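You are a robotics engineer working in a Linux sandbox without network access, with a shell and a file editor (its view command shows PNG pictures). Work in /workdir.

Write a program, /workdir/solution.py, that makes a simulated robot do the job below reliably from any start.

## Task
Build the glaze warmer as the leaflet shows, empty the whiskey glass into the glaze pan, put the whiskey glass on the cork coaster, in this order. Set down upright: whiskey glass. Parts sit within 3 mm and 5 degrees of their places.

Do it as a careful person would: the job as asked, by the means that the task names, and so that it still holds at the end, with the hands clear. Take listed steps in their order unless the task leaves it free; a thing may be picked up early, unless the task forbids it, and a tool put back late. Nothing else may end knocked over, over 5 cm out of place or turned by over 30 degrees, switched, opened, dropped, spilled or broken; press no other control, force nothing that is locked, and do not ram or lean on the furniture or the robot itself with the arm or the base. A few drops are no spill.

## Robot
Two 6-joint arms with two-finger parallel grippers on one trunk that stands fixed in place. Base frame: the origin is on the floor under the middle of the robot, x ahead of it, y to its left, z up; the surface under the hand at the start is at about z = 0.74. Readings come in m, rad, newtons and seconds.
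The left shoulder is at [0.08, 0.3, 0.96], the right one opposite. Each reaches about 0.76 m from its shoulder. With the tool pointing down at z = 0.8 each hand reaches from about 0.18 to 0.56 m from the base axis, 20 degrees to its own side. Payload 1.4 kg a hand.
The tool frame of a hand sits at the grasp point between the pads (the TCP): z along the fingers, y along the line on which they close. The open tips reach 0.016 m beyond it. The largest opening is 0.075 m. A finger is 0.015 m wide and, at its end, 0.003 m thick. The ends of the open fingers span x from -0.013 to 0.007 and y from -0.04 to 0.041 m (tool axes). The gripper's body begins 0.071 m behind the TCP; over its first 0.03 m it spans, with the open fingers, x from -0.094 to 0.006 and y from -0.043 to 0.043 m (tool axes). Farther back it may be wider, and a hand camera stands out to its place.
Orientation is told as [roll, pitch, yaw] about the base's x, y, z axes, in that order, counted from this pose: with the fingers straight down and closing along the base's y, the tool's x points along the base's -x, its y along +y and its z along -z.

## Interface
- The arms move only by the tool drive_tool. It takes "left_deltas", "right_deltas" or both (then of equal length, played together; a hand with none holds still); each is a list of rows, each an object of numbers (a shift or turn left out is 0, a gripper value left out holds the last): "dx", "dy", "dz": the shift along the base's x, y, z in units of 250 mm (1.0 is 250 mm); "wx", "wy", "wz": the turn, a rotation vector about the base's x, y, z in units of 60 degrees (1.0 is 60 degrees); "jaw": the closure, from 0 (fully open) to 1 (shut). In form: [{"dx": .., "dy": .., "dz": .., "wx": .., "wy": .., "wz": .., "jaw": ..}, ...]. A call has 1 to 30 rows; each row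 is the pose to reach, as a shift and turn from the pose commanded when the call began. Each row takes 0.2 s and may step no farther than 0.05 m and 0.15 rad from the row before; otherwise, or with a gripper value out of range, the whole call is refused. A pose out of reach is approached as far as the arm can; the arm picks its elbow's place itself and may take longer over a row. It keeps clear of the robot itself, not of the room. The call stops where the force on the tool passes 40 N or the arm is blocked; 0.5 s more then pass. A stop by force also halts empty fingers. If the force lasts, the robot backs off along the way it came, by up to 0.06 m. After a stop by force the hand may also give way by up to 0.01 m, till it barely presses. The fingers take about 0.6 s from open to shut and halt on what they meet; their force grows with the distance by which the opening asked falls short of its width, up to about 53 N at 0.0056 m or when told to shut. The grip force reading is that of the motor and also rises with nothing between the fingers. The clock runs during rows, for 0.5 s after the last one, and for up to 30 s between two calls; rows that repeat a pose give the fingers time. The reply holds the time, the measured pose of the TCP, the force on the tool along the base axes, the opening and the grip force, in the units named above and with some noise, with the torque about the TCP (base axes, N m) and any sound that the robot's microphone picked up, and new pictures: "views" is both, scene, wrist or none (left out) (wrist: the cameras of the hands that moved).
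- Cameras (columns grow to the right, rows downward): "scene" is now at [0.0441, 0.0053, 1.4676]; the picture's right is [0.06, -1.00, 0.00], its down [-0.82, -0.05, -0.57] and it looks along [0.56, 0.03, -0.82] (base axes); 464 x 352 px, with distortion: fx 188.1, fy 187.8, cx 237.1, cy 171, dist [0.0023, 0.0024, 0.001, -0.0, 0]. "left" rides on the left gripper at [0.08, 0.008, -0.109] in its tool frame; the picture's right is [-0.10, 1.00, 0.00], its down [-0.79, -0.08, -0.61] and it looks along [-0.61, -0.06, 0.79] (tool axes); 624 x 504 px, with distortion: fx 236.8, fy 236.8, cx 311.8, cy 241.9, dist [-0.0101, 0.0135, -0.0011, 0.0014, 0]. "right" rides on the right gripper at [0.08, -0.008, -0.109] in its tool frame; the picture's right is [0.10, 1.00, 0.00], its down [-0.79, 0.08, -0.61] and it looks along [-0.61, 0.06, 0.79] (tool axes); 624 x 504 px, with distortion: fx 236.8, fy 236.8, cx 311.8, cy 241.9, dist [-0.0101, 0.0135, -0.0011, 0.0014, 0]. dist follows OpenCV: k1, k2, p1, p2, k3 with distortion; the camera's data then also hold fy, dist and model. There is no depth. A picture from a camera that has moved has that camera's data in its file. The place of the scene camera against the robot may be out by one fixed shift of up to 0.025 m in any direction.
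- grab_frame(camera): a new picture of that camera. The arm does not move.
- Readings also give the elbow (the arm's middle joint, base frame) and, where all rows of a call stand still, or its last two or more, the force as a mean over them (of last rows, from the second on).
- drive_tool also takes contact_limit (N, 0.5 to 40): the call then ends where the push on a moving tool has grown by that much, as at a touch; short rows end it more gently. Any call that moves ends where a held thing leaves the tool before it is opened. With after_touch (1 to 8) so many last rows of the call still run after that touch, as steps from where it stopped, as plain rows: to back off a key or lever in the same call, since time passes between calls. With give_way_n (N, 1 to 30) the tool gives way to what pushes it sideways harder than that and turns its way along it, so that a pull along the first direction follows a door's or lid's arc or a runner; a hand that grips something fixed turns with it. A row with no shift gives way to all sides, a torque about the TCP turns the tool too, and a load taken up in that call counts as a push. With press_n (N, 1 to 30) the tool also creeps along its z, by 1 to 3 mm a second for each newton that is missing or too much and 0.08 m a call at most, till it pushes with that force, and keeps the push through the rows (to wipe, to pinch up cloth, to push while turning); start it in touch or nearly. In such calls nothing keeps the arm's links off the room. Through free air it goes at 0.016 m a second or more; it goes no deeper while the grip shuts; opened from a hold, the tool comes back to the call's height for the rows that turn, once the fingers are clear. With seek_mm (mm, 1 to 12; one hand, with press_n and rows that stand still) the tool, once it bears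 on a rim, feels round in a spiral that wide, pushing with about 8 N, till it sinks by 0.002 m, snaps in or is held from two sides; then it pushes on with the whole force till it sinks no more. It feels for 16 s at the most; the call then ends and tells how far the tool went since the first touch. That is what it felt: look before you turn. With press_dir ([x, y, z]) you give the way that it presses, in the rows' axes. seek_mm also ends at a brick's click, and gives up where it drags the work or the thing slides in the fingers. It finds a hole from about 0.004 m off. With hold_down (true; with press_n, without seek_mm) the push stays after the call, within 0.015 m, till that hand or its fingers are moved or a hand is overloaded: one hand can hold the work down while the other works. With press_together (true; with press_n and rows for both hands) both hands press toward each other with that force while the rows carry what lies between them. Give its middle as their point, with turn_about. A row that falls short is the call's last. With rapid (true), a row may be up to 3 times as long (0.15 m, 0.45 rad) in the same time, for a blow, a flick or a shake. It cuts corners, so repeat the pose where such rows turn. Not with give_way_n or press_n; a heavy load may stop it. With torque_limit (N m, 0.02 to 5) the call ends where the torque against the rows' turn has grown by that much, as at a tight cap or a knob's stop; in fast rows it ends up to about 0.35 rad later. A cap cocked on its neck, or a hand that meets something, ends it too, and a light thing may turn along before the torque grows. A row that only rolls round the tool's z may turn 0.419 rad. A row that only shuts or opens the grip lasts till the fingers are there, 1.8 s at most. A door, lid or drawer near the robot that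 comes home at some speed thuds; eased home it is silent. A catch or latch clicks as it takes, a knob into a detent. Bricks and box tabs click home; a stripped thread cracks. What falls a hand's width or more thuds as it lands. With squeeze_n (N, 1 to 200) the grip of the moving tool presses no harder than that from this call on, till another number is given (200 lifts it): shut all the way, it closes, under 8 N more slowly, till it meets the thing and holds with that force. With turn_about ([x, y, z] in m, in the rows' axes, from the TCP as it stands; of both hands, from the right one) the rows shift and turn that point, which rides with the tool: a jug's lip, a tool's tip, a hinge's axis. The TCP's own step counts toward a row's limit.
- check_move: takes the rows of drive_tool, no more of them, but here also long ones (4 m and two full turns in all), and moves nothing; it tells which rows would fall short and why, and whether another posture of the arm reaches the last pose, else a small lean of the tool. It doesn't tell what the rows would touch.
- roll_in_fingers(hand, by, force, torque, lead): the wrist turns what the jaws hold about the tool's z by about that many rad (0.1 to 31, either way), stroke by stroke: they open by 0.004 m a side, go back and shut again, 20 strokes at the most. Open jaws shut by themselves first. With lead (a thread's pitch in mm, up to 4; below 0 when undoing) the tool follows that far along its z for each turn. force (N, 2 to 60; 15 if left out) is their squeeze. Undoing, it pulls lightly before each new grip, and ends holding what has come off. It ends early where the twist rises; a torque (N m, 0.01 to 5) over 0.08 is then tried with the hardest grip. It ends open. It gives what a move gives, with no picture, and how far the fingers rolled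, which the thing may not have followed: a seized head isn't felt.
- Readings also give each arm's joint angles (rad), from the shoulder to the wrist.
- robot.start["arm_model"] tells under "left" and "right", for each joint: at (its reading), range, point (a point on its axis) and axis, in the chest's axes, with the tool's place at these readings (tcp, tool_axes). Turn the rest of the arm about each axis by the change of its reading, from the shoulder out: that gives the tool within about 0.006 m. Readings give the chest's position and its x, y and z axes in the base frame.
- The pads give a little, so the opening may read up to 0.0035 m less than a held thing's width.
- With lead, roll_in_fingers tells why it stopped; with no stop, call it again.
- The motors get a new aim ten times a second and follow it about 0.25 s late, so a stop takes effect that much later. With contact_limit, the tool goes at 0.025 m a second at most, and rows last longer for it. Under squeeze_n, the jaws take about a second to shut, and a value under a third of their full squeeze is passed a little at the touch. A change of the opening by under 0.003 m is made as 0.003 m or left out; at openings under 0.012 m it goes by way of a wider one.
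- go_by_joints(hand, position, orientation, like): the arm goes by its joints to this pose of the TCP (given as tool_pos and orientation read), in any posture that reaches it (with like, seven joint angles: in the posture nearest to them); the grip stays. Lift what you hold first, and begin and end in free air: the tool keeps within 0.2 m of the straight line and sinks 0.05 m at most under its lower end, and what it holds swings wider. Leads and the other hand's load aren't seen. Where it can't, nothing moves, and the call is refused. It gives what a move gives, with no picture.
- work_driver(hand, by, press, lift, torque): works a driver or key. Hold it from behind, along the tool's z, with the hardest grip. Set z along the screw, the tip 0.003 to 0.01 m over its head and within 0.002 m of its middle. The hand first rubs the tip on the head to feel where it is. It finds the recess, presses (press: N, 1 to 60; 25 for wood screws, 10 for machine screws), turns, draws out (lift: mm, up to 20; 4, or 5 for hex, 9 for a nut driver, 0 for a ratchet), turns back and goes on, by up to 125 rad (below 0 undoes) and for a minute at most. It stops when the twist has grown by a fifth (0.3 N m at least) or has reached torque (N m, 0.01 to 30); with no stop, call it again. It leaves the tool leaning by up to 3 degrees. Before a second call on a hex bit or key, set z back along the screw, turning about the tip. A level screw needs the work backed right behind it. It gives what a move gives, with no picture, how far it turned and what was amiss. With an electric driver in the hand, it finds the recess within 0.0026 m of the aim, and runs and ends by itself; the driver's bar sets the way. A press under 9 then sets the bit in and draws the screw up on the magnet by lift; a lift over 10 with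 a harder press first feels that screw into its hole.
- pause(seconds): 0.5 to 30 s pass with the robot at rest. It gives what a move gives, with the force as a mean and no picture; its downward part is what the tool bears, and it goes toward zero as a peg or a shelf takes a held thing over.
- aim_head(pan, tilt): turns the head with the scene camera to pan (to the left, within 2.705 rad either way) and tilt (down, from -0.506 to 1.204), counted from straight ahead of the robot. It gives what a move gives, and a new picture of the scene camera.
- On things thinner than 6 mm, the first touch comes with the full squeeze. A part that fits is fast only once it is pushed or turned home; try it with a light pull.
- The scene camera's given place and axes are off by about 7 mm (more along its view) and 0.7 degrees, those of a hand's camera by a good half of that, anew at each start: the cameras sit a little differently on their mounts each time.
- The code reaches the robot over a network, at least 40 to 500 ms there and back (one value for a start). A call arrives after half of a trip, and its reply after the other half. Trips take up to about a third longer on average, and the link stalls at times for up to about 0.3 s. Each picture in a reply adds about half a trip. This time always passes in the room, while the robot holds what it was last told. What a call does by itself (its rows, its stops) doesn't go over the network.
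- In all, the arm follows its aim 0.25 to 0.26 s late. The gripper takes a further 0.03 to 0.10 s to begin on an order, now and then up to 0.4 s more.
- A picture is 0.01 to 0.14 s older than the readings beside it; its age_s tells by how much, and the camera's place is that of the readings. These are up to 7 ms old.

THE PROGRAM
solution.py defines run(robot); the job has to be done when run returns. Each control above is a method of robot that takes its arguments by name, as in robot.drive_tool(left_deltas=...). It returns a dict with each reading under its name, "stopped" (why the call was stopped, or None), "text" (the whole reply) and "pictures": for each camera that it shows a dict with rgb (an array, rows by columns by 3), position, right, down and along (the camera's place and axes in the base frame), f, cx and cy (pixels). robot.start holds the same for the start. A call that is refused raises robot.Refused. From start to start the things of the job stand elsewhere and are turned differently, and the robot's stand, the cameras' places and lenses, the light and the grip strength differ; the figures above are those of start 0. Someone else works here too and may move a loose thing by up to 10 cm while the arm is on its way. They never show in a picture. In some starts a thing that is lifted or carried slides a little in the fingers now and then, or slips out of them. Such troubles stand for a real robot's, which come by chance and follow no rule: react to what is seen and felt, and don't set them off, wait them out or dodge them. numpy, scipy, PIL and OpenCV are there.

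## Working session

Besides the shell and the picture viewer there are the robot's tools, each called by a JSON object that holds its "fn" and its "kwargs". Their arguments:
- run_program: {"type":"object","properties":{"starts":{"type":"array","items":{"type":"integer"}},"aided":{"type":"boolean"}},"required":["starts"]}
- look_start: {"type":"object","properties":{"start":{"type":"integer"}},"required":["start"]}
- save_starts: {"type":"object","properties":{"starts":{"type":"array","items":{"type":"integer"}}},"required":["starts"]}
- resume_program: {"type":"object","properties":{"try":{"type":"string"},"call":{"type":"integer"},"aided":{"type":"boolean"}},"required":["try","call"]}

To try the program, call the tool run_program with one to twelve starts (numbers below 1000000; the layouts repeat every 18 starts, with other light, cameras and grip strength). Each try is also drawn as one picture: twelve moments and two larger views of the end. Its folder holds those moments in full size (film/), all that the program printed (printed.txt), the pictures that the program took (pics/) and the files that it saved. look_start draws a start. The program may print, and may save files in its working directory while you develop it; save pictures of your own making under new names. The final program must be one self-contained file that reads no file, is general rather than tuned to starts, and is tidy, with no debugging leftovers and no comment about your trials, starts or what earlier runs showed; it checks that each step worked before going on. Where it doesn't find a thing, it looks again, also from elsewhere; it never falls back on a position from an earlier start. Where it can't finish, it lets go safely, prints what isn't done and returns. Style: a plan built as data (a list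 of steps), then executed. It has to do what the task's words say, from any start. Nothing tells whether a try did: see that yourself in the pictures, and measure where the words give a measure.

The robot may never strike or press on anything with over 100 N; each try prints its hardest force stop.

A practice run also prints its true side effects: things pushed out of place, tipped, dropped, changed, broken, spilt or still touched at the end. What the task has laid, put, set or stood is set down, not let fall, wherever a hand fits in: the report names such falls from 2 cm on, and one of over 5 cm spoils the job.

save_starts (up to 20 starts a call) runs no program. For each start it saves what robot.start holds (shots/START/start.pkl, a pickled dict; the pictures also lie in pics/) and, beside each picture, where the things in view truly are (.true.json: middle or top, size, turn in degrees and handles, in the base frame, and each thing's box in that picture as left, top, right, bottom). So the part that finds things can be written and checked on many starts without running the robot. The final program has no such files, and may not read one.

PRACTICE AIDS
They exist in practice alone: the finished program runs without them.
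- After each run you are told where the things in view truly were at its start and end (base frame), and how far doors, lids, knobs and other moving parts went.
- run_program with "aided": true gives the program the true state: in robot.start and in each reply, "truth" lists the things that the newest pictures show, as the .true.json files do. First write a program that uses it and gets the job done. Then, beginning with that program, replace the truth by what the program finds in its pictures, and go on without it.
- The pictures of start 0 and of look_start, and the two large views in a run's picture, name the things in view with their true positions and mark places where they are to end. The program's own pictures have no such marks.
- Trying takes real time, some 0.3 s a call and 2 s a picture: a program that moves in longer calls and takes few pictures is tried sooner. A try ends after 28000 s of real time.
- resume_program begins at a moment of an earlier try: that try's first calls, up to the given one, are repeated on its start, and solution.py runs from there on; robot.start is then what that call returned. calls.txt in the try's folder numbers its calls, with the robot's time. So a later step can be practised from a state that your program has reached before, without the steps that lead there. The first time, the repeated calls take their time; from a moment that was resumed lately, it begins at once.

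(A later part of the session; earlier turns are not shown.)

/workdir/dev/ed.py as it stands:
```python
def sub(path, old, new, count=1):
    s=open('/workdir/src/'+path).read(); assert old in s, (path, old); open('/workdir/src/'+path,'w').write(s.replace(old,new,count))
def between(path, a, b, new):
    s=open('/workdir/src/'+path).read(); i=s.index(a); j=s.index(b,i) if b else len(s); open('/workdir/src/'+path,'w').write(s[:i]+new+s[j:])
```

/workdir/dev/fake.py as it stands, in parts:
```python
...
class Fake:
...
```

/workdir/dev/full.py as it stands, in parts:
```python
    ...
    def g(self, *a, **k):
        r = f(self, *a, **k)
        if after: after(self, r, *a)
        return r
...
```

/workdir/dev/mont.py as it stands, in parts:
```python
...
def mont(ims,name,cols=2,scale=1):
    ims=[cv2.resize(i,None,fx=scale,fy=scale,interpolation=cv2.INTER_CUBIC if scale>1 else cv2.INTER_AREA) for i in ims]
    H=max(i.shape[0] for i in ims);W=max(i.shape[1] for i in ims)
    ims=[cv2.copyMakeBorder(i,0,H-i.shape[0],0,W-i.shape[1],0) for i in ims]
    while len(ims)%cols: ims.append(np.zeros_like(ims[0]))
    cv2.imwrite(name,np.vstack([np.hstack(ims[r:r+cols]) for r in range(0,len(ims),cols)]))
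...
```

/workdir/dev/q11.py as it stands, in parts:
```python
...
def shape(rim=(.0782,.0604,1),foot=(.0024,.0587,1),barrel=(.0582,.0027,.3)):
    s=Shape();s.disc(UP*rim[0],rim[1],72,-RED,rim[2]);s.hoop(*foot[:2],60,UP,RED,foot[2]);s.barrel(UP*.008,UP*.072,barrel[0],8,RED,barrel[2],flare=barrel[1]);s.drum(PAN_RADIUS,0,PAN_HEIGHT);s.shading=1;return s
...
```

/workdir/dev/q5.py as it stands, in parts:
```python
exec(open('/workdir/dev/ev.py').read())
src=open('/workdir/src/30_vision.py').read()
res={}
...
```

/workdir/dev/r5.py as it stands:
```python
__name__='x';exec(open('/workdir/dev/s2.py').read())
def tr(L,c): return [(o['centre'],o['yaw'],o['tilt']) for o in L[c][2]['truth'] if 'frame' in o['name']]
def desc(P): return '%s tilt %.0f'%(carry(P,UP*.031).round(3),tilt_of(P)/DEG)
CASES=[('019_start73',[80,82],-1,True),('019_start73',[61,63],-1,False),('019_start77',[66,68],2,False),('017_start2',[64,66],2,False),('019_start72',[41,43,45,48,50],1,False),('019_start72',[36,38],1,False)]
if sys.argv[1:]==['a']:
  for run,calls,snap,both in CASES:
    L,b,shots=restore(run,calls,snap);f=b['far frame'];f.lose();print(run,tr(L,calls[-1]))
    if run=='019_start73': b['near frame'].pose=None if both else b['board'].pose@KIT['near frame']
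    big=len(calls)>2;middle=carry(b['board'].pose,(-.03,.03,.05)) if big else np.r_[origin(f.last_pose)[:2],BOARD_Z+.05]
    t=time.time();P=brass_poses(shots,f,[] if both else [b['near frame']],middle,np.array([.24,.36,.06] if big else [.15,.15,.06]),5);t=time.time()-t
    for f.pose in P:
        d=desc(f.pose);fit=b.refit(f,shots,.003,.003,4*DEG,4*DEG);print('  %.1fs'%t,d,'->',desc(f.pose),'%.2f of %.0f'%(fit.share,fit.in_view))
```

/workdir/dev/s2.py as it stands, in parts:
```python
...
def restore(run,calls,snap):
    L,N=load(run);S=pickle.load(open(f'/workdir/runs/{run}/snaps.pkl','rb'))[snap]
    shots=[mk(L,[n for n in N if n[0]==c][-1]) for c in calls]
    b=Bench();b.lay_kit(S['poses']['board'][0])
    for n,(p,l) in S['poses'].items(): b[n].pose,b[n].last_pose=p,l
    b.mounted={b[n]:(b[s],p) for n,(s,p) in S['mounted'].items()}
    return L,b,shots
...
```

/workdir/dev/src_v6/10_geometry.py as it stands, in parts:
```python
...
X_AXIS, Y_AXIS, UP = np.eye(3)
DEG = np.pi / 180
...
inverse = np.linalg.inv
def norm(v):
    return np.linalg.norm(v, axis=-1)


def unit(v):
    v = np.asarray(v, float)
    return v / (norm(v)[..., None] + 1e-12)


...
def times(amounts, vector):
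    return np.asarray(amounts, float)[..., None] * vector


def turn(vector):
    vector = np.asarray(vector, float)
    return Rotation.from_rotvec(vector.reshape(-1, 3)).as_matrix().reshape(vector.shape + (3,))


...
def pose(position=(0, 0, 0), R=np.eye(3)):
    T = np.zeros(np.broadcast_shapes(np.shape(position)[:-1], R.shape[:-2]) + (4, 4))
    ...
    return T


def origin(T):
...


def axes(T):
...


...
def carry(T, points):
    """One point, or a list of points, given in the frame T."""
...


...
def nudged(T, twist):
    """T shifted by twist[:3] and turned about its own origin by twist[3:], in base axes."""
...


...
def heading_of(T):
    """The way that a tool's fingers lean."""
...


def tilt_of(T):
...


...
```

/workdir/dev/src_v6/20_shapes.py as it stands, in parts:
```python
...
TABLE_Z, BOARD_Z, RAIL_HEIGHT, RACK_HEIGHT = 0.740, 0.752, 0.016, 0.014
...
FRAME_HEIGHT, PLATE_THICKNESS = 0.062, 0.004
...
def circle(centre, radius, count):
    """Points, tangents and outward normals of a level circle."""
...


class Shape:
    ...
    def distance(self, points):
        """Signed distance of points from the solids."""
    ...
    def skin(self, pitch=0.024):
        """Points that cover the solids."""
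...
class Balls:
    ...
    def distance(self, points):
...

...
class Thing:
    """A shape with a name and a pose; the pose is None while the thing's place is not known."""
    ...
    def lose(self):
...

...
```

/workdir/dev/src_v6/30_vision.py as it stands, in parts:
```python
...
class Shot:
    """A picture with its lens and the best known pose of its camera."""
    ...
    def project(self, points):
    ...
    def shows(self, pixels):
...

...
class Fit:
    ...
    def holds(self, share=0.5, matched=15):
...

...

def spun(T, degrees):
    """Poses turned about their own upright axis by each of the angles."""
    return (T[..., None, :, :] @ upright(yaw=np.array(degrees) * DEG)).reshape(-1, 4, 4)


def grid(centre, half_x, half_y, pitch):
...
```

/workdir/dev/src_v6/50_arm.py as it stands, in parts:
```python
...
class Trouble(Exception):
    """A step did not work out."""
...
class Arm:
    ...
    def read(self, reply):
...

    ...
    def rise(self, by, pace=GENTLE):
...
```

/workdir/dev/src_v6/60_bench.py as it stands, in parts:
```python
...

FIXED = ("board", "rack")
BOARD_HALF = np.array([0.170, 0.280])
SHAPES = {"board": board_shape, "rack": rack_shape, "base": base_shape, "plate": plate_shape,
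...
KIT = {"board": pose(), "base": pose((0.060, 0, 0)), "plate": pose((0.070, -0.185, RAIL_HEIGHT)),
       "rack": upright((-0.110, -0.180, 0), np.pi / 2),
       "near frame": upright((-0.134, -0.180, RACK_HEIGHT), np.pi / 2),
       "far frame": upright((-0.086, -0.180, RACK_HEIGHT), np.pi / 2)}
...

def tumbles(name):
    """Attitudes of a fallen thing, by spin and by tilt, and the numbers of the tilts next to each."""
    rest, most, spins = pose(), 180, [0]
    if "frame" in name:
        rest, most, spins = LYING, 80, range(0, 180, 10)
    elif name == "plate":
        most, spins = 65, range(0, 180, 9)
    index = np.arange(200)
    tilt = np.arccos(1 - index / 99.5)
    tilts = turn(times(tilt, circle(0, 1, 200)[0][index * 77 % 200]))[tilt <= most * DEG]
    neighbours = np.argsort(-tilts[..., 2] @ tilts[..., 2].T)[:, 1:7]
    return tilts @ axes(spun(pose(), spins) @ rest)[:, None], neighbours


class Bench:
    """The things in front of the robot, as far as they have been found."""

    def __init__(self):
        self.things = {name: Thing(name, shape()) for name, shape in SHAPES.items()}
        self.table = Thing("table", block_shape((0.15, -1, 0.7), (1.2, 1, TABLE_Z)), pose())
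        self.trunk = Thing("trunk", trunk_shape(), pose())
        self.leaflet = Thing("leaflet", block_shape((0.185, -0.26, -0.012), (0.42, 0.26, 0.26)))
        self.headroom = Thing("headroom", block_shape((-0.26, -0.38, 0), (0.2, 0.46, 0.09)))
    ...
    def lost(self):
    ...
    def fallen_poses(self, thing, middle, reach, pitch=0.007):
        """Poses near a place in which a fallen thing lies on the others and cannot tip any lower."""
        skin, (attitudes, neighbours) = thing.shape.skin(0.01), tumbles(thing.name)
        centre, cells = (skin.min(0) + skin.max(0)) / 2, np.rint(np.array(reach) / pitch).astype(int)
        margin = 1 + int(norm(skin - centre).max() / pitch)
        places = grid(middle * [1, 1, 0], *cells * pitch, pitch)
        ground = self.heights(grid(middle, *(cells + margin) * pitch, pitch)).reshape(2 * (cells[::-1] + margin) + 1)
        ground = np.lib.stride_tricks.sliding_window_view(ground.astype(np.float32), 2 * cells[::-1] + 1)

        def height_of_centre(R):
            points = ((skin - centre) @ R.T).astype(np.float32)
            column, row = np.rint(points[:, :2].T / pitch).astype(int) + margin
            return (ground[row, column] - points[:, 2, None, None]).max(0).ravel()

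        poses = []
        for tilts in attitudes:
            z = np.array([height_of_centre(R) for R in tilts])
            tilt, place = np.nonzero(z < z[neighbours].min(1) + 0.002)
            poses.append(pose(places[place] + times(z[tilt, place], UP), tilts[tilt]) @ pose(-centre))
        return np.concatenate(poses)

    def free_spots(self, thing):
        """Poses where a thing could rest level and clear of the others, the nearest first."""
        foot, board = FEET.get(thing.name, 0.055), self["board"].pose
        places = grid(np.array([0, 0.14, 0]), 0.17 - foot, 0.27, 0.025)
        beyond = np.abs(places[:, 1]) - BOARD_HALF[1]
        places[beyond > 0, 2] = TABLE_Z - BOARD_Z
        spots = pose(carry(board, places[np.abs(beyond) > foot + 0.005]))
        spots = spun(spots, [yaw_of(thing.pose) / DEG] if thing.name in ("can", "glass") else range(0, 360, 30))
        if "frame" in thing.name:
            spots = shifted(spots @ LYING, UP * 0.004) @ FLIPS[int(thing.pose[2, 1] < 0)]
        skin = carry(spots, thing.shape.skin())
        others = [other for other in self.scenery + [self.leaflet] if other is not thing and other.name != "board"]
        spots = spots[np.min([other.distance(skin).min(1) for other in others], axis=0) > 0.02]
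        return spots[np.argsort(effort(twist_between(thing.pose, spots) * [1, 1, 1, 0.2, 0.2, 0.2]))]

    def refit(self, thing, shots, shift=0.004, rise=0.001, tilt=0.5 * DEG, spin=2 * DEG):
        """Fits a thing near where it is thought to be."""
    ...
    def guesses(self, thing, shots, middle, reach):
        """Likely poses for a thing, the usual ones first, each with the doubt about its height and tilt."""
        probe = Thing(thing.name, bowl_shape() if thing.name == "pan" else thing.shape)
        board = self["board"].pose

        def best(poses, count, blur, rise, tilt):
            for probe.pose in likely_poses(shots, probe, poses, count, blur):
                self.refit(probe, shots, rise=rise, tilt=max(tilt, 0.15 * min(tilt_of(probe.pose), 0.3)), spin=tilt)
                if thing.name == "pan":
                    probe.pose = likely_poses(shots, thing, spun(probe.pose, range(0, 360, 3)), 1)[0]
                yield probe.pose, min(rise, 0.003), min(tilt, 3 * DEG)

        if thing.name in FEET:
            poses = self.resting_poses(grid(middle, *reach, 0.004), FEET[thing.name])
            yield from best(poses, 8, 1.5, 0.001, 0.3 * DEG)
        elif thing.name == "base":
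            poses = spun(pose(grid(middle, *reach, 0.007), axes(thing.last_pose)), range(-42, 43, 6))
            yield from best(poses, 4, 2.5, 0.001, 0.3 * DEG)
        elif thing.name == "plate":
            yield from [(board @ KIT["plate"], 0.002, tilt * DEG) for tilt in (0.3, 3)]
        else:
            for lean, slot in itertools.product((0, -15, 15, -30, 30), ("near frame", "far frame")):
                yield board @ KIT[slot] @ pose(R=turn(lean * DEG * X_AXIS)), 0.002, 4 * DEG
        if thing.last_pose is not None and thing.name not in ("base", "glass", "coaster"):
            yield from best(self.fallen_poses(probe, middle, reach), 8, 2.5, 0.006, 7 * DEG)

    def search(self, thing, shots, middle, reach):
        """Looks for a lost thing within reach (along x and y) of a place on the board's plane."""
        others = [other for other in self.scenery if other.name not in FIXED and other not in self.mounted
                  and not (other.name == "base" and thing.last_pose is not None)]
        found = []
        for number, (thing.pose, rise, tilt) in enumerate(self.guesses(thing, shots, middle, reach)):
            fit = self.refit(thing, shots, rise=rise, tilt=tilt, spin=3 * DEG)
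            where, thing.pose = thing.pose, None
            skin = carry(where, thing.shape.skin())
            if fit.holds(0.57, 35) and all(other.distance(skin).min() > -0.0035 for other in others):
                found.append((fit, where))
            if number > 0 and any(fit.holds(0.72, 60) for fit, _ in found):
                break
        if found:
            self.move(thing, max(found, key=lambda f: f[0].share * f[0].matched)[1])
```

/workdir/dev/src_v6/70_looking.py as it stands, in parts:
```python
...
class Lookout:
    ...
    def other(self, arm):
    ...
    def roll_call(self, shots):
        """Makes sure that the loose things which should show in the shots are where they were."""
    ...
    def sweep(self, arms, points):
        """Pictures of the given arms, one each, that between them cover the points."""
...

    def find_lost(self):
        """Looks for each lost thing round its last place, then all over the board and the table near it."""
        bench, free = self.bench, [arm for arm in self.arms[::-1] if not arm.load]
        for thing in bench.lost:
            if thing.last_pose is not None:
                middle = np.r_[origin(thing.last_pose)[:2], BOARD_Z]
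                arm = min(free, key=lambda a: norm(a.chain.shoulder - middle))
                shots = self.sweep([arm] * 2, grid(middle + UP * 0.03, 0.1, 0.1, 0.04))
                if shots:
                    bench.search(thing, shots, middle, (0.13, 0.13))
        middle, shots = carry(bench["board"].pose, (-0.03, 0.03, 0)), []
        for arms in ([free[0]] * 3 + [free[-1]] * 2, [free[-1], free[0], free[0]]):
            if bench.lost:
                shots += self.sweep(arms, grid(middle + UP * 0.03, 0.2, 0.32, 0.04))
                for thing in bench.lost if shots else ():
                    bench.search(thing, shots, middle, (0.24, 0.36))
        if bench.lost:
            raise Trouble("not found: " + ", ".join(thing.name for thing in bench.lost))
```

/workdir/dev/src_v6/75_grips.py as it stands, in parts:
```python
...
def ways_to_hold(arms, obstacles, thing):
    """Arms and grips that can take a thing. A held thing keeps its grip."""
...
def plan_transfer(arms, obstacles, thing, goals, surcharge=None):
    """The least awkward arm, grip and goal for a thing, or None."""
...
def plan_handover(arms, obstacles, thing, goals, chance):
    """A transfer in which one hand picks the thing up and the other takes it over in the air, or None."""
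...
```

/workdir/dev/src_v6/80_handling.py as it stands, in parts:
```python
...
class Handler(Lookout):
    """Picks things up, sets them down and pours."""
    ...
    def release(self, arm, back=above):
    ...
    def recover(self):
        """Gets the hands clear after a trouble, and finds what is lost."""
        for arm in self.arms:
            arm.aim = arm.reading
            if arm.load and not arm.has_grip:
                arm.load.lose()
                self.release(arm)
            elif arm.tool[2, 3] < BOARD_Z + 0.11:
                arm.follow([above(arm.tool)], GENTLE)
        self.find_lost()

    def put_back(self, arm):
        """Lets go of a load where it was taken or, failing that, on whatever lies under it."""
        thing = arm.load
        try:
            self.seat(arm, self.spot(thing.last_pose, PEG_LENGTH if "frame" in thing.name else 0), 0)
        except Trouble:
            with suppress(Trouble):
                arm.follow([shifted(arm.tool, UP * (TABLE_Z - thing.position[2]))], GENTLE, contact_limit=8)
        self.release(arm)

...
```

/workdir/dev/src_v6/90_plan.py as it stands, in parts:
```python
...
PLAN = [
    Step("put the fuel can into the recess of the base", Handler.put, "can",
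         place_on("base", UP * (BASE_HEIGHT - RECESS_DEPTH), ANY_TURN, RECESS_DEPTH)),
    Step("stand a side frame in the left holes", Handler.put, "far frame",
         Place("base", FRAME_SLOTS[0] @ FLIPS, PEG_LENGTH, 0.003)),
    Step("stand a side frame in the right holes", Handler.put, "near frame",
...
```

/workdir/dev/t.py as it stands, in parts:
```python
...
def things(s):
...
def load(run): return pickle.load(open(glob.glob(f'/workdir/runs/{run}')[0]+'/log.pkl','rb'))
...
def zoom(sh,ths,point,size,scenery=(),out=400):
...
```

```bash
cd /workdir; export OMP_NUM_THREADS=1 OPENBLAS_NUM_THREADS=1; python3 - <<'E'
exec(open('/workdir/dev/ed.py').read())
sub('30_vision.py','''def spun(T, degrees):''','''def brass_map(shot, known):
    """Where a picture shows brass (1) or not (-1); 0 where it cannot tell, or shows known brass parts."""
    _, green, blue = np.moveaxis(shot.image, -1, 0)
    brass = np.clip(((green - blue) / (np.minimum(green + blue, 250) + 15) - 0.38) / 0.07, -1, 1)
    blind = shot.covered.copy()
    for thing in known:
        pixels = shot.project(carry(thing.pose, thing.shape.skin(0.002)))
        column, row = np.rint(pixels[shot.shows(pixels)]).astype(int).T
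        blind[row, column] = 1
    return brass * (1 - cv2.dilate(blind, np.ones((5, 5), np.uint8)))


def brass_poses(shots, frame, known, middle, half, count):
    """The few poses within a box in which a side frame covers the most brass, and the least else, in the pictures."""
    chance, maps = np.random.default_rng(0), [brass_map(shot, known) for shot in shots]
    core = chance.uniform((-0.054, -0.002, 0), (0.054, 0.002, FRAME_HEIGHT), (100, 3))
    core = core[frame.shape.distance(core) < -0.0015]

    def brass_at(points, blur):
        for shot, brass in zip(shots, maps):
            pixels = np.clip(shot.project(points) + 1.5, 0, shot.size + 1).astype(int)
            yield shot, np.pad(cv2.GaussianBlur(brass, (0, 0), blur), 1)[pixels[..., 1], pixels[..., 0]]

    def cover(poses, blur):
        total = 0
        for shot, brass in brass_at(carry(poses, core), blur):
            facing = np.abs((poses[..., :3, 1] * unit(shot.eye - origin(poses))).sum(-1))
            total += (facing + 0.5 * np.sqrt(1 - facing ** 2)) * (brass.mean(-1) + 0.3 * np.abs(brass).mean(-1))
        return total

    points = middle + chance.uniform(-1, 1, (int(np.prod(half) * 2e8), 3)) * half
    points = points[np.argsort(-sum(brass for _, brass in brass_at(points, 1.5)))[:3000]]
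    R = Rotation.from_quat(chance.normal(size=(60000, 4))).as_matrix()
    poses = pose(chance.choice(points, len(R)), R) @ pose(-chance.choice(core, len(R)))
    centre, scores = pose(core.mean(0)), cover(poses, 4)
    for stage, width in enumerate(np.geomspace(1, 0.15, 12)):
        poses = poses[np.argsort(-scores)[:600 - 40 * stage]]
        steps = chance.normal(0, width * np.repeat([0.006, 0.15], 3), (16, len(poses), 6))
        tries = np.concatenate([poses[None], nudged(poses @ centre, steps) @ inverse(centre)])
        scores = cover(tries, 1 + 3 * width)
        poses, scores = tries[scores.argmax(0), np.arange(len(poses))], scores.max(0)
    found = []
    for _ in range(count):
        found.append(poses[scores.argmax()])
        scores[Thing("", frame.shape, found[-1]).distance(carry(poses, core)).max(1) < 0.003] = -np.inf
    return found


def spun(T, degrees):''')
E
python3 dev/r5.py a
```

```text
019_start73 [([0.397, -0.315, 0.797], 0.0, 19), ([0.429, -0.314, 0.79], 0.0, 51)]
  2.2s [ 0.433 -0.312  0.771] tilt 115 -> [ 0.432 -0.315  0.768] tilt 116 0.30 of 119
  2.2s [ 0.431 -0.307  0.775] tilt 114 -> [ 0.439 -0.306  0.781] tilt 110 0.26 of 199
  2.2s [ 0.435 -0.314  0.766] tilt 112 -> [ 0.432 -0.316  0.766] tilt 114 0.32 of 122
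  2.2s [ 0.43  -0.306  0.779] tilt 119 -> [ 0.441 -0.305  0.783] tilt 117 0.37 of 205
  2.2s [ 0.433 -0.306  0.774] tilt 118 -> [ 0.441 -0.305  0.782] tilt 116 0.37 of 202
019_start73 [([0.408, -0.315, 0.797], 0.0, 0), ([0.456, -0.315, 0.797], 0.0, 0)]
  2.0s [ 0.462 -0.308  0.79 ] tilt 178 -> [ 0.46  -0.305  0.797] tilt 178 0.64 of 133
  2.0s [ 0.46  -0.306  0.795] tilt 178 -> [ 0.46  -0.305  0.797] tilt 179 0.63 of 134
  2.0s [ 0.462 -0.306  0.79 ] tilt 163 -> [ 0.461 -0.307  0.792] tilt 164 0.39 of 137
  2.0s [ 0.463 -0.311  0.786] tilt 168 -> [ 0.466 -0.309  0.789] tilt 177 0.52 of 122
  2.0s [ 0.459 -0.305  0.798] tilt 173 -> [ 0.459 -0.305  0.798] tilt 179 0.63 of 132
019_start77 [([0.358, -0.215, 0.797], 0.0, 0), ([0.54, 0.054, 0.768], 90.0, 108)]
  2.6s [0.536 0.059 0.766] tilt 109 -> [0.535 0.058 0.768] tilt 108 0.81 of 202
  2.6s [0.541 0.059 0.762] tilt 108 -> [0.535 0.058 0.768] tilt 107 0.79 of 202
  2.6s [0.535 0.058 0.766] tilt 102 -> [0.535 0.058 0.768] tilt 107 0.80 of 202
  2.6s [0.54  0.058 0.761] tilt 112 -> [0.535 0.058 0.768] tilt 108 0.80 of 202
  2.6s [0.541 0.057 0.76 ] tilt 76 -> [0.535 0.058 0.767] tilt 72 0.81 of 202
017_start2 [([0.408, -0.265, 0.797], 0.0, 0), ([0.601, 0.008, 0.767], 90.0, 106)]
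  2.2s [0.62  0.015 0.758] tilt 105 -> [0.613 0.008 0.767] tilt 106 0.93 of 213
  2.2s [0.615 0.012 0.762] tilt 106 -> [0.612 0.008 0.767] tilt 106 0.93 of 213
  2.2s [0.624 0.022 0.751] tilt 104 -> [0.615 0.01  0.765] tilt 106 0.86 of 210
  2.2s [0.614 0.01  0.766] tilt 106 -> [0.612 0.008 0.768] tilt 106 0.93 of 213
  2.2s [0.627 0.023 0.748] tilt 105 -> [0.626 0.024 0.748] tilt 108 0.45 of 61
019_start72 [([0.308, -0.165, 0.797], 0.0, 0), ([0.362, 0.056, 0.756], -21.0, 90)]
  5.0s [0.354 0.047 0.756] tilt 85 -> [0.355 0.047 0.756] tilt 90 0.84 of 328
  5.0s [0.354 0.047 0.757] tilt 87 -> [0.355 0.047 0.756] tilt 90 0.84 of 328
  5.0s [0.355 0.047 0.753] tilt 85 -> [0.355 0.047 0.756] tilt 90 0.84 of 328
  5.0s [0.355 0.047 0.754] tilt 91 -> [0.355 0.047 0.756] tilt 91 0.84 of 326
  5.0s [0.354 0.047 0.76 ] tilt 82 -> [0.355 0.047 0.756] tilt 90 0.84 of 328
019_start72 [([0.308, -0.165, 0.797], 0.0, 0), ([0.362, 0.056, 0.756], -21.0, 90)]
  2.0s [0.375 0.034 0.737] tilt 85 -> [0.374 0.036 0.735] tilt 88 0.51 of 34
  2.0s [0.382 0.031 0.715] tilt 96 -> [0.384 0.031 0.714] tilt 93 0.75 of 24
  2.0s [0.382 0.033 0.721] tilt 93 -> [0.384 0.034 0.72 ] tilt 90 0.73 of 26
  2.0s [0.372 0.036 0.739] tilt 86 -> [0.37  0.037 0.739] tilt 85 0.56 of 39
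  2.0s [0.372 0.036 0.746] tilt 87 -> [0.372 0.037 0.745] tilt 86 0.48 of 42
```

```bash
cd /workdir; export OMP_NUM_THREADS=1 OPENBLAS_NUM_THREADS=1; python3 - <<'E'
exec(open('/workdir/dev/ed.py').read())
between('30_vision.py','def brass_poses(','def spun(','''def brass_poses(shots, frame, known, middle, half, count):
    """The few poses within a box in which a side frame best matches the brass in the pictures."""
    chance, maps = np.random.default_rng(0), [brass_map(shot, known) for shot in shots]
    probes = grid(np.zeros(3), 0.0615, 0.0385, 0.001)[:, [0, 2, 1]] + UP * FRAME_HEIGHT / 2
    depth = frame.shape.distance(probes)
    core, halo = probes[depth < -0.0025], probes[depth > 0.005]
    core, halo = (points[::len(points) // 45] for points in (core, halo))

    def brass_at(points, blur):
        for shot, brass in zip(shots, maps):
            pixels = np.clip(shot.project(points) + 1.5, 0, shot.size + 1).astype(int)
            yield shot, np.pad(cv2.GaussianBlur(brass, (0, 0), blur), 1)[pixels[..., 1], pixels[..., 0]]

    def match(poses, blur):
        points = carry(poses, np.vstack([core, halo]))
        total = -1000 * np.maximum(TABLE_Z - points[..., :len(core), 2].min(-1), 0)
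        for shot, brass in brass_at(points, blur):
            inside, outside = np.split(brass, [len(core)], axis=-1)
            facing = np.abs((poses[..., :3, 1] * unit(shot.eye - origin(poses))).sum(-1))
            total += (0.5 + 0.5 * facing) * inside.mean(-1) - facing * (np.maximum(outside, 0)).mean(-1)
        return total

    points = middle + chance.uniform(-1, 1, (int(np.prod(half) * 2e8), 3)) * half
    points = points[np.argsort(-sum(brass for _, brass in brass_at(points, 1.5)))[:3000]]
    R = Rotation.from_quat(chance.normal(size=(60000, 4))).as_matrix()
    poses = pose(chance.choice(points, len(R)), R) @ pose(-chance.choice(core, len(R)))
    centre, scores = pose(core.mean(0)), match(poses, 4)
    for stage, width in enumerate(np.geomspace(1, 0.15, 12)):
        poses = poses[np.argsort(-scores)[:600 - 40 * stage]]
        steps = chance.normal(0, width * np.repeat([0.006, 0.15], 3), (16, len(poses), 6))
        tries = np.concatenate([poses[None], nudged(poses @ centre, steps) @ inverse(centre)])
        scores = match(tries, 1 + 3 * width)
        poses, scores = tries[scores.argmax(0), np.arange(len(poses))], scores.max(0)
    found = []
    for _ in range(count):
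        found.append(poses[scores.argmax()])
        scores[Thing("", frame.shape, found[-1]).distance(carry(poses, core)).max(1) < 0.004] = -np.inf
    return found


''')
E
python3 dev/r5.py a
```

```text
019_start73 [([0.397, -0.315, 0.797], 0.0, 19), ([0.429, -0.314, 0.79], 0.0, 51)]
  3.4s [ 0.433 -0.309  0.775] tilt 116 -> [ 0.441 -0.305  0.782] tilt 116 0.36 of 202
  3.4s [ 0.435 -0.308  0.776] tilt 128 -> [ 0.438 -0.305  0.781] tilt 130 0.42 of 186
  3.4s [ 0.432 -0.309  0.784] tilt 127 -> [ 0.432 -0.305  0.789] tilt 129 0.63 of 196
  3.4s [ 0.434 -0.309  0.77 ] tilt 117 -> [ 0.431 -0.314  0.766] tilt 120 0.35 of 114
  3.4s [ 0.432 -0.311  0.778] tilt 121 -> [ 0.436 -0.306  0.782] tilt 122 0.22 of 197
019_start73 [([0.408, -0.315, 0.797], 0.0, 0), ([0.456, -0.315, 0.797], 0.0, 0)]
  3.3s [ 0.459 -0.307  0.796] tilt 178 -> [ 0.46  -0.305  0.797] tilt 179 0.64 of 135
  3.3s [ 0.462 -0.306  0.789] tilt 176 -> [ 0.46  -0.305  0.796] tilt 178 0.64 of 133
  3.3s [ 0.461 -0.305  0.791] tilt 166 -> [ 0.46  -0.305  0.794] tilt 170 0.47 of 133
  3.3s [ 0.46  -0.305  0.795] tilt 172 -> [ 0.46  -0.305  0.797] tilt 177 0.65 of 135
  3.3s [ 0.459 -0.305  0.801] tilt 173 -> [ 0.459 -0.305  0.798] tilt 179 0.63 of 133
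019_start77 [([0.358, -0.215, 0.797], 0.0, 0), ([0.54, 0.054, 0.768], 90.0, 108)]
  3.8s [0.538 0.058 0.764] tilt 76 -> [0.535 0.058 0.768] tilt 73 0.82 of 202
  3.8s [0.536 0.059 0.765] tilt 112 -> [0.535 0.058 0.768] tilt 108 0.81 of 202
  3.8s [0.535 0.057 0.768] tilt 79 -> [0.534 0.058 0.768] tilt 73 0.83 of 202
  3.8s [0.53  0.058 0.771] tilt 111 -> [0.534 0.057 0.769] tilt 108 0.81 of 202
  3.8s [0.542 0.059 0.758] tilt 106 -> [0.535 0.058 0.767] tilt 107 0.78 of 202
017_start2 [([0.408, -0.265, 0.797], 0.0, 0), ([0.601, 0.008, 0.767], 90.0, 106)]
  3.5s [0.62  0.015 0.757] tilt 104 -> [0.613 0.008 0.767] tilt 106 0.93 of 213
  3.5s [0.617 0.015 0.76 ] tilt 107 -> [0.612 0.008 0.767] tilt 106 0.93 of 213
  3.5s [0.618 0.011 0.763] tilt 106 -> [0.612 0.008 0.767] tilt 106 0.93 of 213
  3.5s [0.61  0.008 0.769] tilt 109 -> [0.612 0.007 0.768] tilt 106 0.93 of 213
  3.5s [0.615 0.011 0.764] tilt 106 -> [0.612 0.008 0.768] tilt 106 0.92 of 213
019_start72 [([0.308, -0.165, 0.797], 0.0, 0), ([0.362, 0.056, 0.756], -21.0, 90)]
  9.0s [0.355 0.049 0.754] tilt 92 -> [0.355 0.047 0.757] tilt 90 0.85 of 330
  9.0s [0.355 0.047 0.757] tilt 97 -> [0.355 0.047 0.757] tilt 91 0.85 of 330
  9.0s [0.355 0.047 0.756] tilt 85 -> [0.355 0.047 0.756] tilt 90 0.84 of 330
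  9.0s [0.354 0.047 0.76 ] tilt 98 -> [0.355 0.047 0.757] tilt 91 0.85 of 330
  9.0s [0.354 0.048 0.751] tilt 99 -> [0.355 0.047 0.756] tilt 91 0.84 of 323
019_start72 [([0.308, -0.165, 0.797], 0.0, 0), ([0.362, 0.056, 0.756], -21.0, 90)]
  3.6s [0.353 0.048 0.754] tilt 100 -> [0.354 0.046 0.754] tilt 97 0.60 of 56
  3.6s [0.346 0.052 0.762] tilt 103 -> [0.345 0.052 0.761] tilt 101 0.55 of 45
  3.6s [0.348 0.051 0.766] tilt 107 -> [0.346 0.05  0.766] tilt 106 0.39 of 47
  3.6s [0.352 0.049 0.755] tilt 91 -> [0.355 0.046 0.756] tilt 90 0.83 of 47
  3.6s [0.345 0.052 0.76 ] tilt 81 -> [0.347 0.05  0.758] tilt 86 0.60 of 40
```

```bash
cd /workdir; export OMP_NUM_THREADS=1 OPENBLAS_NUM_THREADS=1; cat dev/p3.py; cat dev/fake.py | head -40; grep -h "near frame share" runs/018*/dbg.txt | awk '{for(i=1;i<=NF;i++) if($i=="share" && $(i+3)>30) print $(i+1)}' | sort -n | awk '{a[NR]=$1} END{print NR,a[1],a[int(NR*.02)],a[int(NR*.05)],a[int(NR*.1)],a[int(NR*.25)],a[int(NR*.5)]}'
```

```text
# planner on randomly fallen things: python3 dev/p3.py NAME "range(..)"
exec(open('/workdir/dev/t.py').read());exec(open('/workdir/dev/fake.py').read())
def hl(T):
    z=T[:3,2];return f"h{heading_of(T)/DEG:.0f}/l{np.arccos(-z[2])/DEG:.0f}"
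class P(Handler):
    def look(s,arm): return None
    def measure(s,arm,shots): pass
    def roll_call(s,shots): pass
    def view(s,arm,points,*a,**k):
        r=Handler.view(s,arm,points,*a,**k);return r
    def seat(s,arm,place,n):
        s.park(s.other(arm));g=arm.tool_for(s.goals(place)[n]);s.travel(arm,above(g));arm.follow([g],GENTLE)
    def deliver(s,th,place,p):
        out.append(f"{'DETOUR ' if place.support=='board' else ''}{th.name} {p.arm.name[0]} {p.cost:.1f}"+(f" from {p.giving.arm.name[0]} {hl(th.pose@p.giving.grip)} meet {hl(p.meeting@p.giving.grip)} {hl(p.meeting@p.grip)}" if p.giving else ' '+hl(th.pose@p.grip))+' %.0fs'%(time.time()-t))
        s.take(th,p);s.seat(p.arm,place,p.goal);s.release(p.arm)
Bench.follow=lambda *a,**k: Fit(0,0)
Arm.has_grip=True
def _g(s,g): s.grips=g;s.set_fingers(g.width)
Arm.grasp=_g
name=sys.argv[1]
for s in eval(sys.argv[2]):
    rng=np.random.default_rng(s)
    j=P(Fake(0));b=j.bench;T=truth(s);b.lay_kit(T['board'])
    for a in j.arms: a.rise(.04)
    for n in FEET: b[n].pose=T[n]
    for st in PLAN:
        if st.thing==name: break
        b[st.thing].pose=j.goals(st.place)[0];b.mount(b[st.thing],b['base'])
    th=b[name];a,g=th.position,origin(j.goals(st.place)[0]);th.lose()
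    mid=a+(g-a)*rng.uniform(0,1)+rng.normal(0,.03,3)
    Q=b.fallen_poses(th,mid,(.028,.028));c=carry(Q,th.shape.skin().mean(0))
    w=np.exp(-(c[:,2]-c[:,2].min())/.004);th.pose=Q[rng.choice(len(Q),p=w/w.sum())]
    out=[];t=time.time();c=carry(th.pose,th.shape.skin().mean(0));tl=tilt_of(th.pose)/DEG
    try: st.action(j,th,st.place)
    except Trouble as e: out.append('TROUBLE %s'%e)
    print(s,np.round(c,3),'tilt %.0f'%tl,' | '.join(out),round(time.time()-t),flush=True)
# kinematic stand-in robot for dry runs (no pictures)
class Fake:
    class Refused(Exception): pass
    def __init__(s,n):
        s.start=pickle.load(open(f'/workdir/shots/{n}/start.pkl','rb'));s.state=dict(s.start);s.rows=0
    def drive_tool(s,**kw):
        h='left' if 'left_deltas' in kw else 'right';rows=kw[h+'_deltas'];assert len(rows)<=30
        T=pose(s.state[h+'_tool_pos'],Rotation.from_euler('xyz',s.state[h+'_orientation']).as_matrix()@FINGERS_DOWN)
        P=nudged(T,np.array([[r[k] for k in ROW_KEYS] for r in rows])*ROW_UNITS);Q=np.array([T,*P]);d=twist_between(Q[:-1],Q[1:])
        assert norm(d[:,:3]).max()<.05 and norm(d[:,3:]).max()<.15,d
        s.rows+=len(rows);s.state=dict(s.state);s.state[h+'_tool_pos']=origin(P[-1]);s.state[h+'_orientation']=Rotation.from_matrix(axes(P[-1])@FINGERS_DOWN).as_euler('xyz')
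        if 'jaw' in rows[-1]: s.state[h+'_opening']=WIDEST*(1-rows[-1]['jaw'])
        return s.state
108 0.38 0.38 0.52 0.56 0.61 0.67
```

```bash
cd /workdir; export OMP_NUM_THREADS=1 OPENBLAS_NUM_THREADS=1; python3 - <<'E'
exec(open('/workdir/dev/ed.py').read())
between('60_bench.py','def tumbles(name):','class Bench:','''def tumbles(most, spins):
    """Attitudes of a fallen thing, by spin and by tilt (in degrees), and the numbers of the tilts next to each."""
    index = np.arange(200)
    tilt = np.arccos(1 - index / 99.5)
    tilts = turn(times(tilt, circle(0, 1, 200)[0][index * 77 % 200]))[tilt <= most * DEG]
    neighbours = np.argsort(-tilts[..., 2] @ tilts[..., 2].T)[:, 1:7]
    return tilts @ axes(spun(pose(), spins))[:, None], neighbours


TUMBLES = {"can": tumbles(180, [0]), "pan": tumbles(180, [0]), "plate": tumbles(50, range(0, 180, 9))}


''')
sub('60_bench.py','thing.shape.skin(0.01), tumbles(thing.name)','thing.shape.skin(0.01), TUMBLES[thing.name]')
sub('60_bench.py','''        else:
            for lean, slot in itertools.product((0, -15, 15, -30, 30), ("near frame", "far frame")):
                yield board @ KIT[slot] @ pose(R=turn(lean * DEG * X_AXIS)), 0.002, 4 * DEG
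        if thing.last_pose is not None and thing.name not in ("base", "glass", "coaster"):
''','''        else:
            known = [other for other in self.scenery if other.name in FRAMES]
            for where in brass_poses(shots, thing, known, middle + UP * 0.05, np.r_[reach, 0.06], 10):
                yield where, 0.003, 4 * DEG
        if thing.last_pose is not None and thing.name in TUMBLES:
''')
sub('60_bench.py','''FIXED = ("board", "rack")
''','''FIXED, FRAMES = ("board", "rack"), ("far frame", "near frame")
''')
sub('60_bench.py','if "frame" in thing.name:','if thing.name in FRAMES:')
sub('80_handling.py','if "frame" in thing.name else','if thing.name in FRAMES else')
sub('60_bench.py','''            if fit.holds(0.57, 35) and all(''','''            if fit.holds(0.5 if thing.name in FRAMES else 0.57, 35) and all(''')
between('70_looking.py','    def find_lost(self):',None,'''    def take_stock(self, shots, middle, reach):
        """Checks the loose things against the shots, and searches a region in them for all that are lost."""
        with suppress(Trouble):
            self.roll_call(shots)
        for thing in self.bench.lost if shots else ():
            self.bench.search(thing, shots, middle, reach)

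    def find_lost(self):
        """Looks for each lost thing round its last place, then all over the board and the table near it."""
        bench, free = self.bench, [arm for arm in self.arms[::-1] if not arm.load]
        for thing in bench.lost:
            if thing.pose is None and thing.last_pose is not None:
                middle = np.r_[origin(thing.last_pose)[:2], BOARD_Z]
                arm = min(free, key=lambda a: norm(a.chain.shoulder - middle))
                self.take_stock(self.sweep([arm] * 3, grid(middle + UP * 0.03, 0.1, 0.1, 0.04)), middle, (0.15, 0.15))
        middle, shots = carry(bench["board"].pose, (-0.03, 0.03, 0)), []
        for arms in ([free[0]] * 3 + [free[-1]] * 2, [free[-1], free[0], free[0]]):
            if bench.lost:
                shots += self.sweep(arms, grid(middle + UP * 0.03, 0.2, 0.32, 0.04))
                self.take_stock(shots, middle, (0.24, 0.36))
        if bench.lost:
            raise Trouble("not found: " + ", ".join(thing.name for thing in bench.lost))


''')
sub('80_handling.py','''                arm.load.lose()
                self.release(arm)
''','''                for thing in [arm.load] + [thing for thing in self.loose if thing.name in FRAMES
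                                           and norm(thing.position - arm.load.position) < 0.18]:
                    thing.lose()
                self.release(arm)
''')
E
cat > dev/r6.py <<'E'
# planner on a frame found in logged pictures
__name__='x';exec(open('/workdir/dev/s2.py').read())
def hl(T): return f"h{heading_of(T)/DEG:.0f}/l{np.arccos(-T[2,2])/DEG:.0f}"
def desc(P): return None if P is None else '%s tilt %.0f'%(carry(P,UP*.031).round(3),tilt_of(P)/DEG)
def handler(run,calls,snap,lose):
    L,b,shots=restore(run,calls,snap);j=Handler(Fake(0));j.bench=b
    for a in j.arms: a.rise(.04)
    mid=np.r_[origin(b['far frame'].pose if b['far frame'].pose is not None else b['far frame'].last_pose)[:2],BOARD_Z]
    for n in lose: b[n].lose()
    j.take_stock([setattr(s,'sure',True) or s for s in shots],mid,(.15,.15))
    print(run,[desc(b[n].pose) for n in FRAMES],[t.name for t in b.lost],[(o['centre'],o['tilt']) for o in L[calls[-1]][2]['truth'] if 'frame' in o['name']])
    return j
if sys.argv[1:]==['a']:
  for a in [('019_start73',[80,82],3,FRAMES),('019_start73',[61,63],2,FRAMES),('019_start77',[66,68],2,FRAMES[:1]),('017_start2',[64,66],2,FRAMES[:1])]:
    j=handler(*a);b=j.bench
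    for n in a[3]:
        th=b[n]
        if th.pose is None: continue
        w=ways_to_hold(j.arms,b.obstacles,th);print('  ',n,[(arm.name,g.width,len(g.poses),round(g.costs.min(),1)) for arm,g in w])
        goals=j.goals(PLAN[1].place);p=plan_transfer(j.arms,b.obstacles,th,goals) or plan_handover(j.arms,b.obstacles,th,goals,j.chance)
        print('     plan',p and (p.arm.name,round(p.cost,1),bool(p.giving)))
    pickle.dump({n:t.pose for n,t in b.things.items()},open(f'/workdir/v/{a[0]}_{a[1][0]}.pkl','wb'))
E
time python3 dev/r6.py a
```

```text
019_start73 ['[ 0.411 -0.297  0.777] tilt 88', '[ 0.432 -0.305  0.789] tilt 130'] [] [([0.397, -0.315, 0.797], 19), ([0.429, -0.314, 0.79], 51)]
   far frame []
     plan None
   near frame [('right', 0.008, 5, np.float64(3.5)), ('right', 0.0165, 8, np.float64(4.5))]
     plan ('right', np.float64(5.2), False)
019_start73 ['[ 0.46  -0.305  0.797] tilt 178', '[ 0.415 -0.308  0.799] tilt 174'] [] [([0.408, -0.315, 0.797], 0), ([0.456, -0.315, 0.797], 0)]
   far frame [('right', 0.008, 93, np.float64(0.0))]
     plan ('right', np.float64(0.2), False)
   near frame [('right', 0.008, 84, np.float64(0.0)), ('left', 0.008, 5, np.float64(1.5))]
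     plan ('right', np.float64(0.5), False)
019_start77 ['[0.535 0.058 0.768] tilt 73', '[ 0.354 -0.212  0.797] tilt 0'] [] [([0.358, -0.215, 0.797], 0), ([0.54, 0.054, 0.768], 108)]
   far frame [('right', 0.0165, 2, np.float64(5.6)), ('left', 0.0165, 2, np.float64(5.8))]
     plan ('left', np.float64(9.3), True)
017_start2 ['[0.613 0.008 0.767] tilt 106', '[ 0.416 -0.263  0.797] tilt 0'] [] [([0.408, -0.265, 0.797], 0), ([0.601, 0.008, 0.767], 106)]
   far frame [('right', 0.0165, 1, np.float64(7.9))]
     plan ('left', np.float64(12.6), True)
real	0m33.978s
user	0m25.594s
sys	0m8.166s
```

```bash
cd /workdir; export OMP_NUM_THREADS=1 OPENBLAS_NUM_THREADS=1; cat > dev/r7.py <<'E'
__name__='x';exec(open('/workdir/dev/r6.py').read())
L,b,shots=restore('019_start73',[80,82],3);P=pickle.load(open('/workdir/v/019_start73_80.pkl','rb'))
b['near frame'].pose=P['near frame'];f=b['far frame'];f.pose=None
C=brass_poses(shots,f,[b['near frame']],np.array([.45,-.3,.8]),np.array([.15,.15,.06]),10)
C.append(b['board'].pose@KIT['near frame']@pose(R=turn(-19*DEG*X_AXIS)));R=[]
for f.pose in C:
    d=desc(f.pose);fit=b.refit(f,shots,.004,.003,4*DEG,3*DEG);print(d,'->',desc(f.pose),'%.2f of %.0f'%(fit.share,fit.in_view),'%.4f'%b['near frame'].distance(carry(f.pose,f.shape.skin())).min());R.append(f.pose)
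ims=[]
for sh in shots:
    for f.pose in (P['far frame'],R[-1]): ims.append(zoom(sh,[f],np.array([.42,-.305,.79]),.2,b.scenery,450))
    s2=Shot.__new__(Shot);s2.__dict__=dict(sh.__dict__);s2.image=np.dstack([brass_map(sh,[b['near frame']])*127+127]*3);ims.append(zoom(s2,[],np.array([.42,-.305,.79]),.2,out=450))
mont(ims,'/workdir/v/m.png',3,1)
E
python3 dev/r7.py
```

```text
[ 0.405 -0.313  0.791] tilt 53 -> [ 0.407 -0.318  0.787] tilt 57 0.46 of 69 -0.0004
[ 0.408 -0.316  0.783] tilt 126 -> [ 0.408 -0.314  0.785] tilt 123 0.38 of 55 0.0018
[ 0.405 -0.305  0.79 ] tilt 108 -> [ 0.408 -0.308  0.787] tilt 109 0.46 of 67 -0.0001
[ 0.406 -0.314  0.786] tilt 46 -> [ 0.407 -0.316  0.787] tilt 48 0.40 of 77 -0.0008
[ 0.405 -0.3    0.789] tilt 95 -> [ 0.409 -0.301  0.782] tilt 100 0.58 of 66 -0.0010
[ 0.407 -0.32   0.786] tilt 132 -> [ 0.406 -0.318  0.789] tilt 129 0.42 of 77 0.0018
[ 0.407 -0.302  0.786] tilt 77 -> [ 0.411 -0.304  0.777] tilt 87 0.67 of 74 0.0001
[ 0.405 -0.32   0.785] tilt 117 -> [ 0.405 -0.32   0.787] tilt 116 0.39 of 51 0.0012
[ 0.405 -0.312  0.79 ] tilt 100 -> [ 0.41  -0.314  0.785] tilt 104 0.36 of 86 0.0017
[ 0.408 -0.32   0.785] tilt 78 -> [ 0.41  -0.32   0.776] tilt 86 0.59 of 78 -0.0009
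[ 0.401 -0.306  0.795] tilt 19 -> [ 0.401 -0.305  0.797] tilt 19 0.80 of 73 0.0033
```

View /workdir/v/m.png

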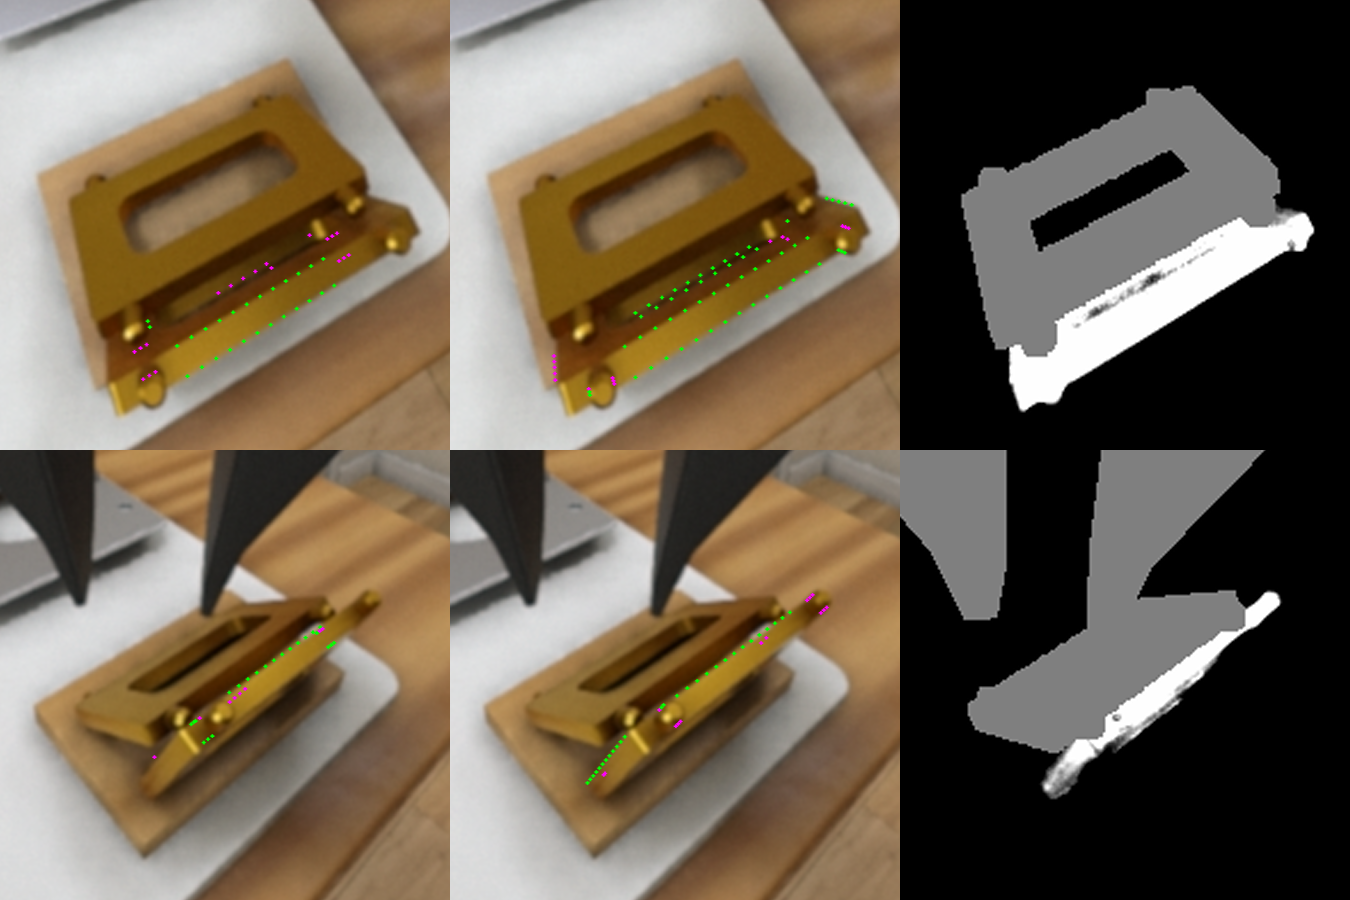

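```bash
cd /workdir; export OMP_NUM_THREADS=1 OPENBLAS_NUM_THREADS=1; python3 - <<'E'
exec(open('/workdir/dev/ed.py').read())
between('30_vision.py','def brass_map(','def spun(','''class Brass:
    """The brass that a picture shows in a cloud of points, apart from that of known things."""

    def __init__(self, shot, known, cloud):
        _, green, blue = np.moveaxis(shot.image, -1, 0)
        brass = np.clip(((green - blue) / (np.minimum(green + blue, 250) + 15) - 0.38) / 0.07, -1, 1)
        blind = shot.covered.copy()
        for thing in known:
            pixels = shot.project(carry(thing.pose, thing.shape.skin(0.002)))
            blind[tuple(np.rint(pixels[shot.shows(pixels)]).astype(int).T[::-1])] = 1
        self.shot, self.map = shot, brass * (1 - cv2.dilate(blind, np.ones((3, 3), np.uint8)))
        self.in_cloud = self.at(cloud, 1.5)
        self.rays = cloud[np.argsort(-self.in_cloud.round(), kind="stable")[:60]] - shot.eye

    def at(self, points, blur):
        """Whether points show as brass (1) or not (-1); 0 where the picture cannot tell."""
        pixels = np.clip(self.shot.project(points) + 1.5, 0, self.shot.size + 1).astype(int)
        return np.pad(cv2.GaussianBlur(self.map, (0, 0), blur), 1)[pixels[..., 1], pixels[..., 0]]

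    def match(self, poses, blur):
        """How well a side frame at each pose keeps to the brass, and how much of it it covers."""
        inside = self.at(carry(poses, FRAME_CORE), blur)
        eye, rays = carry(inverse(poses), self.shot.eye)[..., None, :], self.rays @ axes(poses)
        covered = False
        for face in (-0.003, 0.003):
            hits = eye + times((face - eye[..., 1]) / (rays[..., 1] + 1e-9), rays)
            ...
''')
E
git diff --stat 2>/dev/null | tail -1; echo
```

```text
(no output)
```

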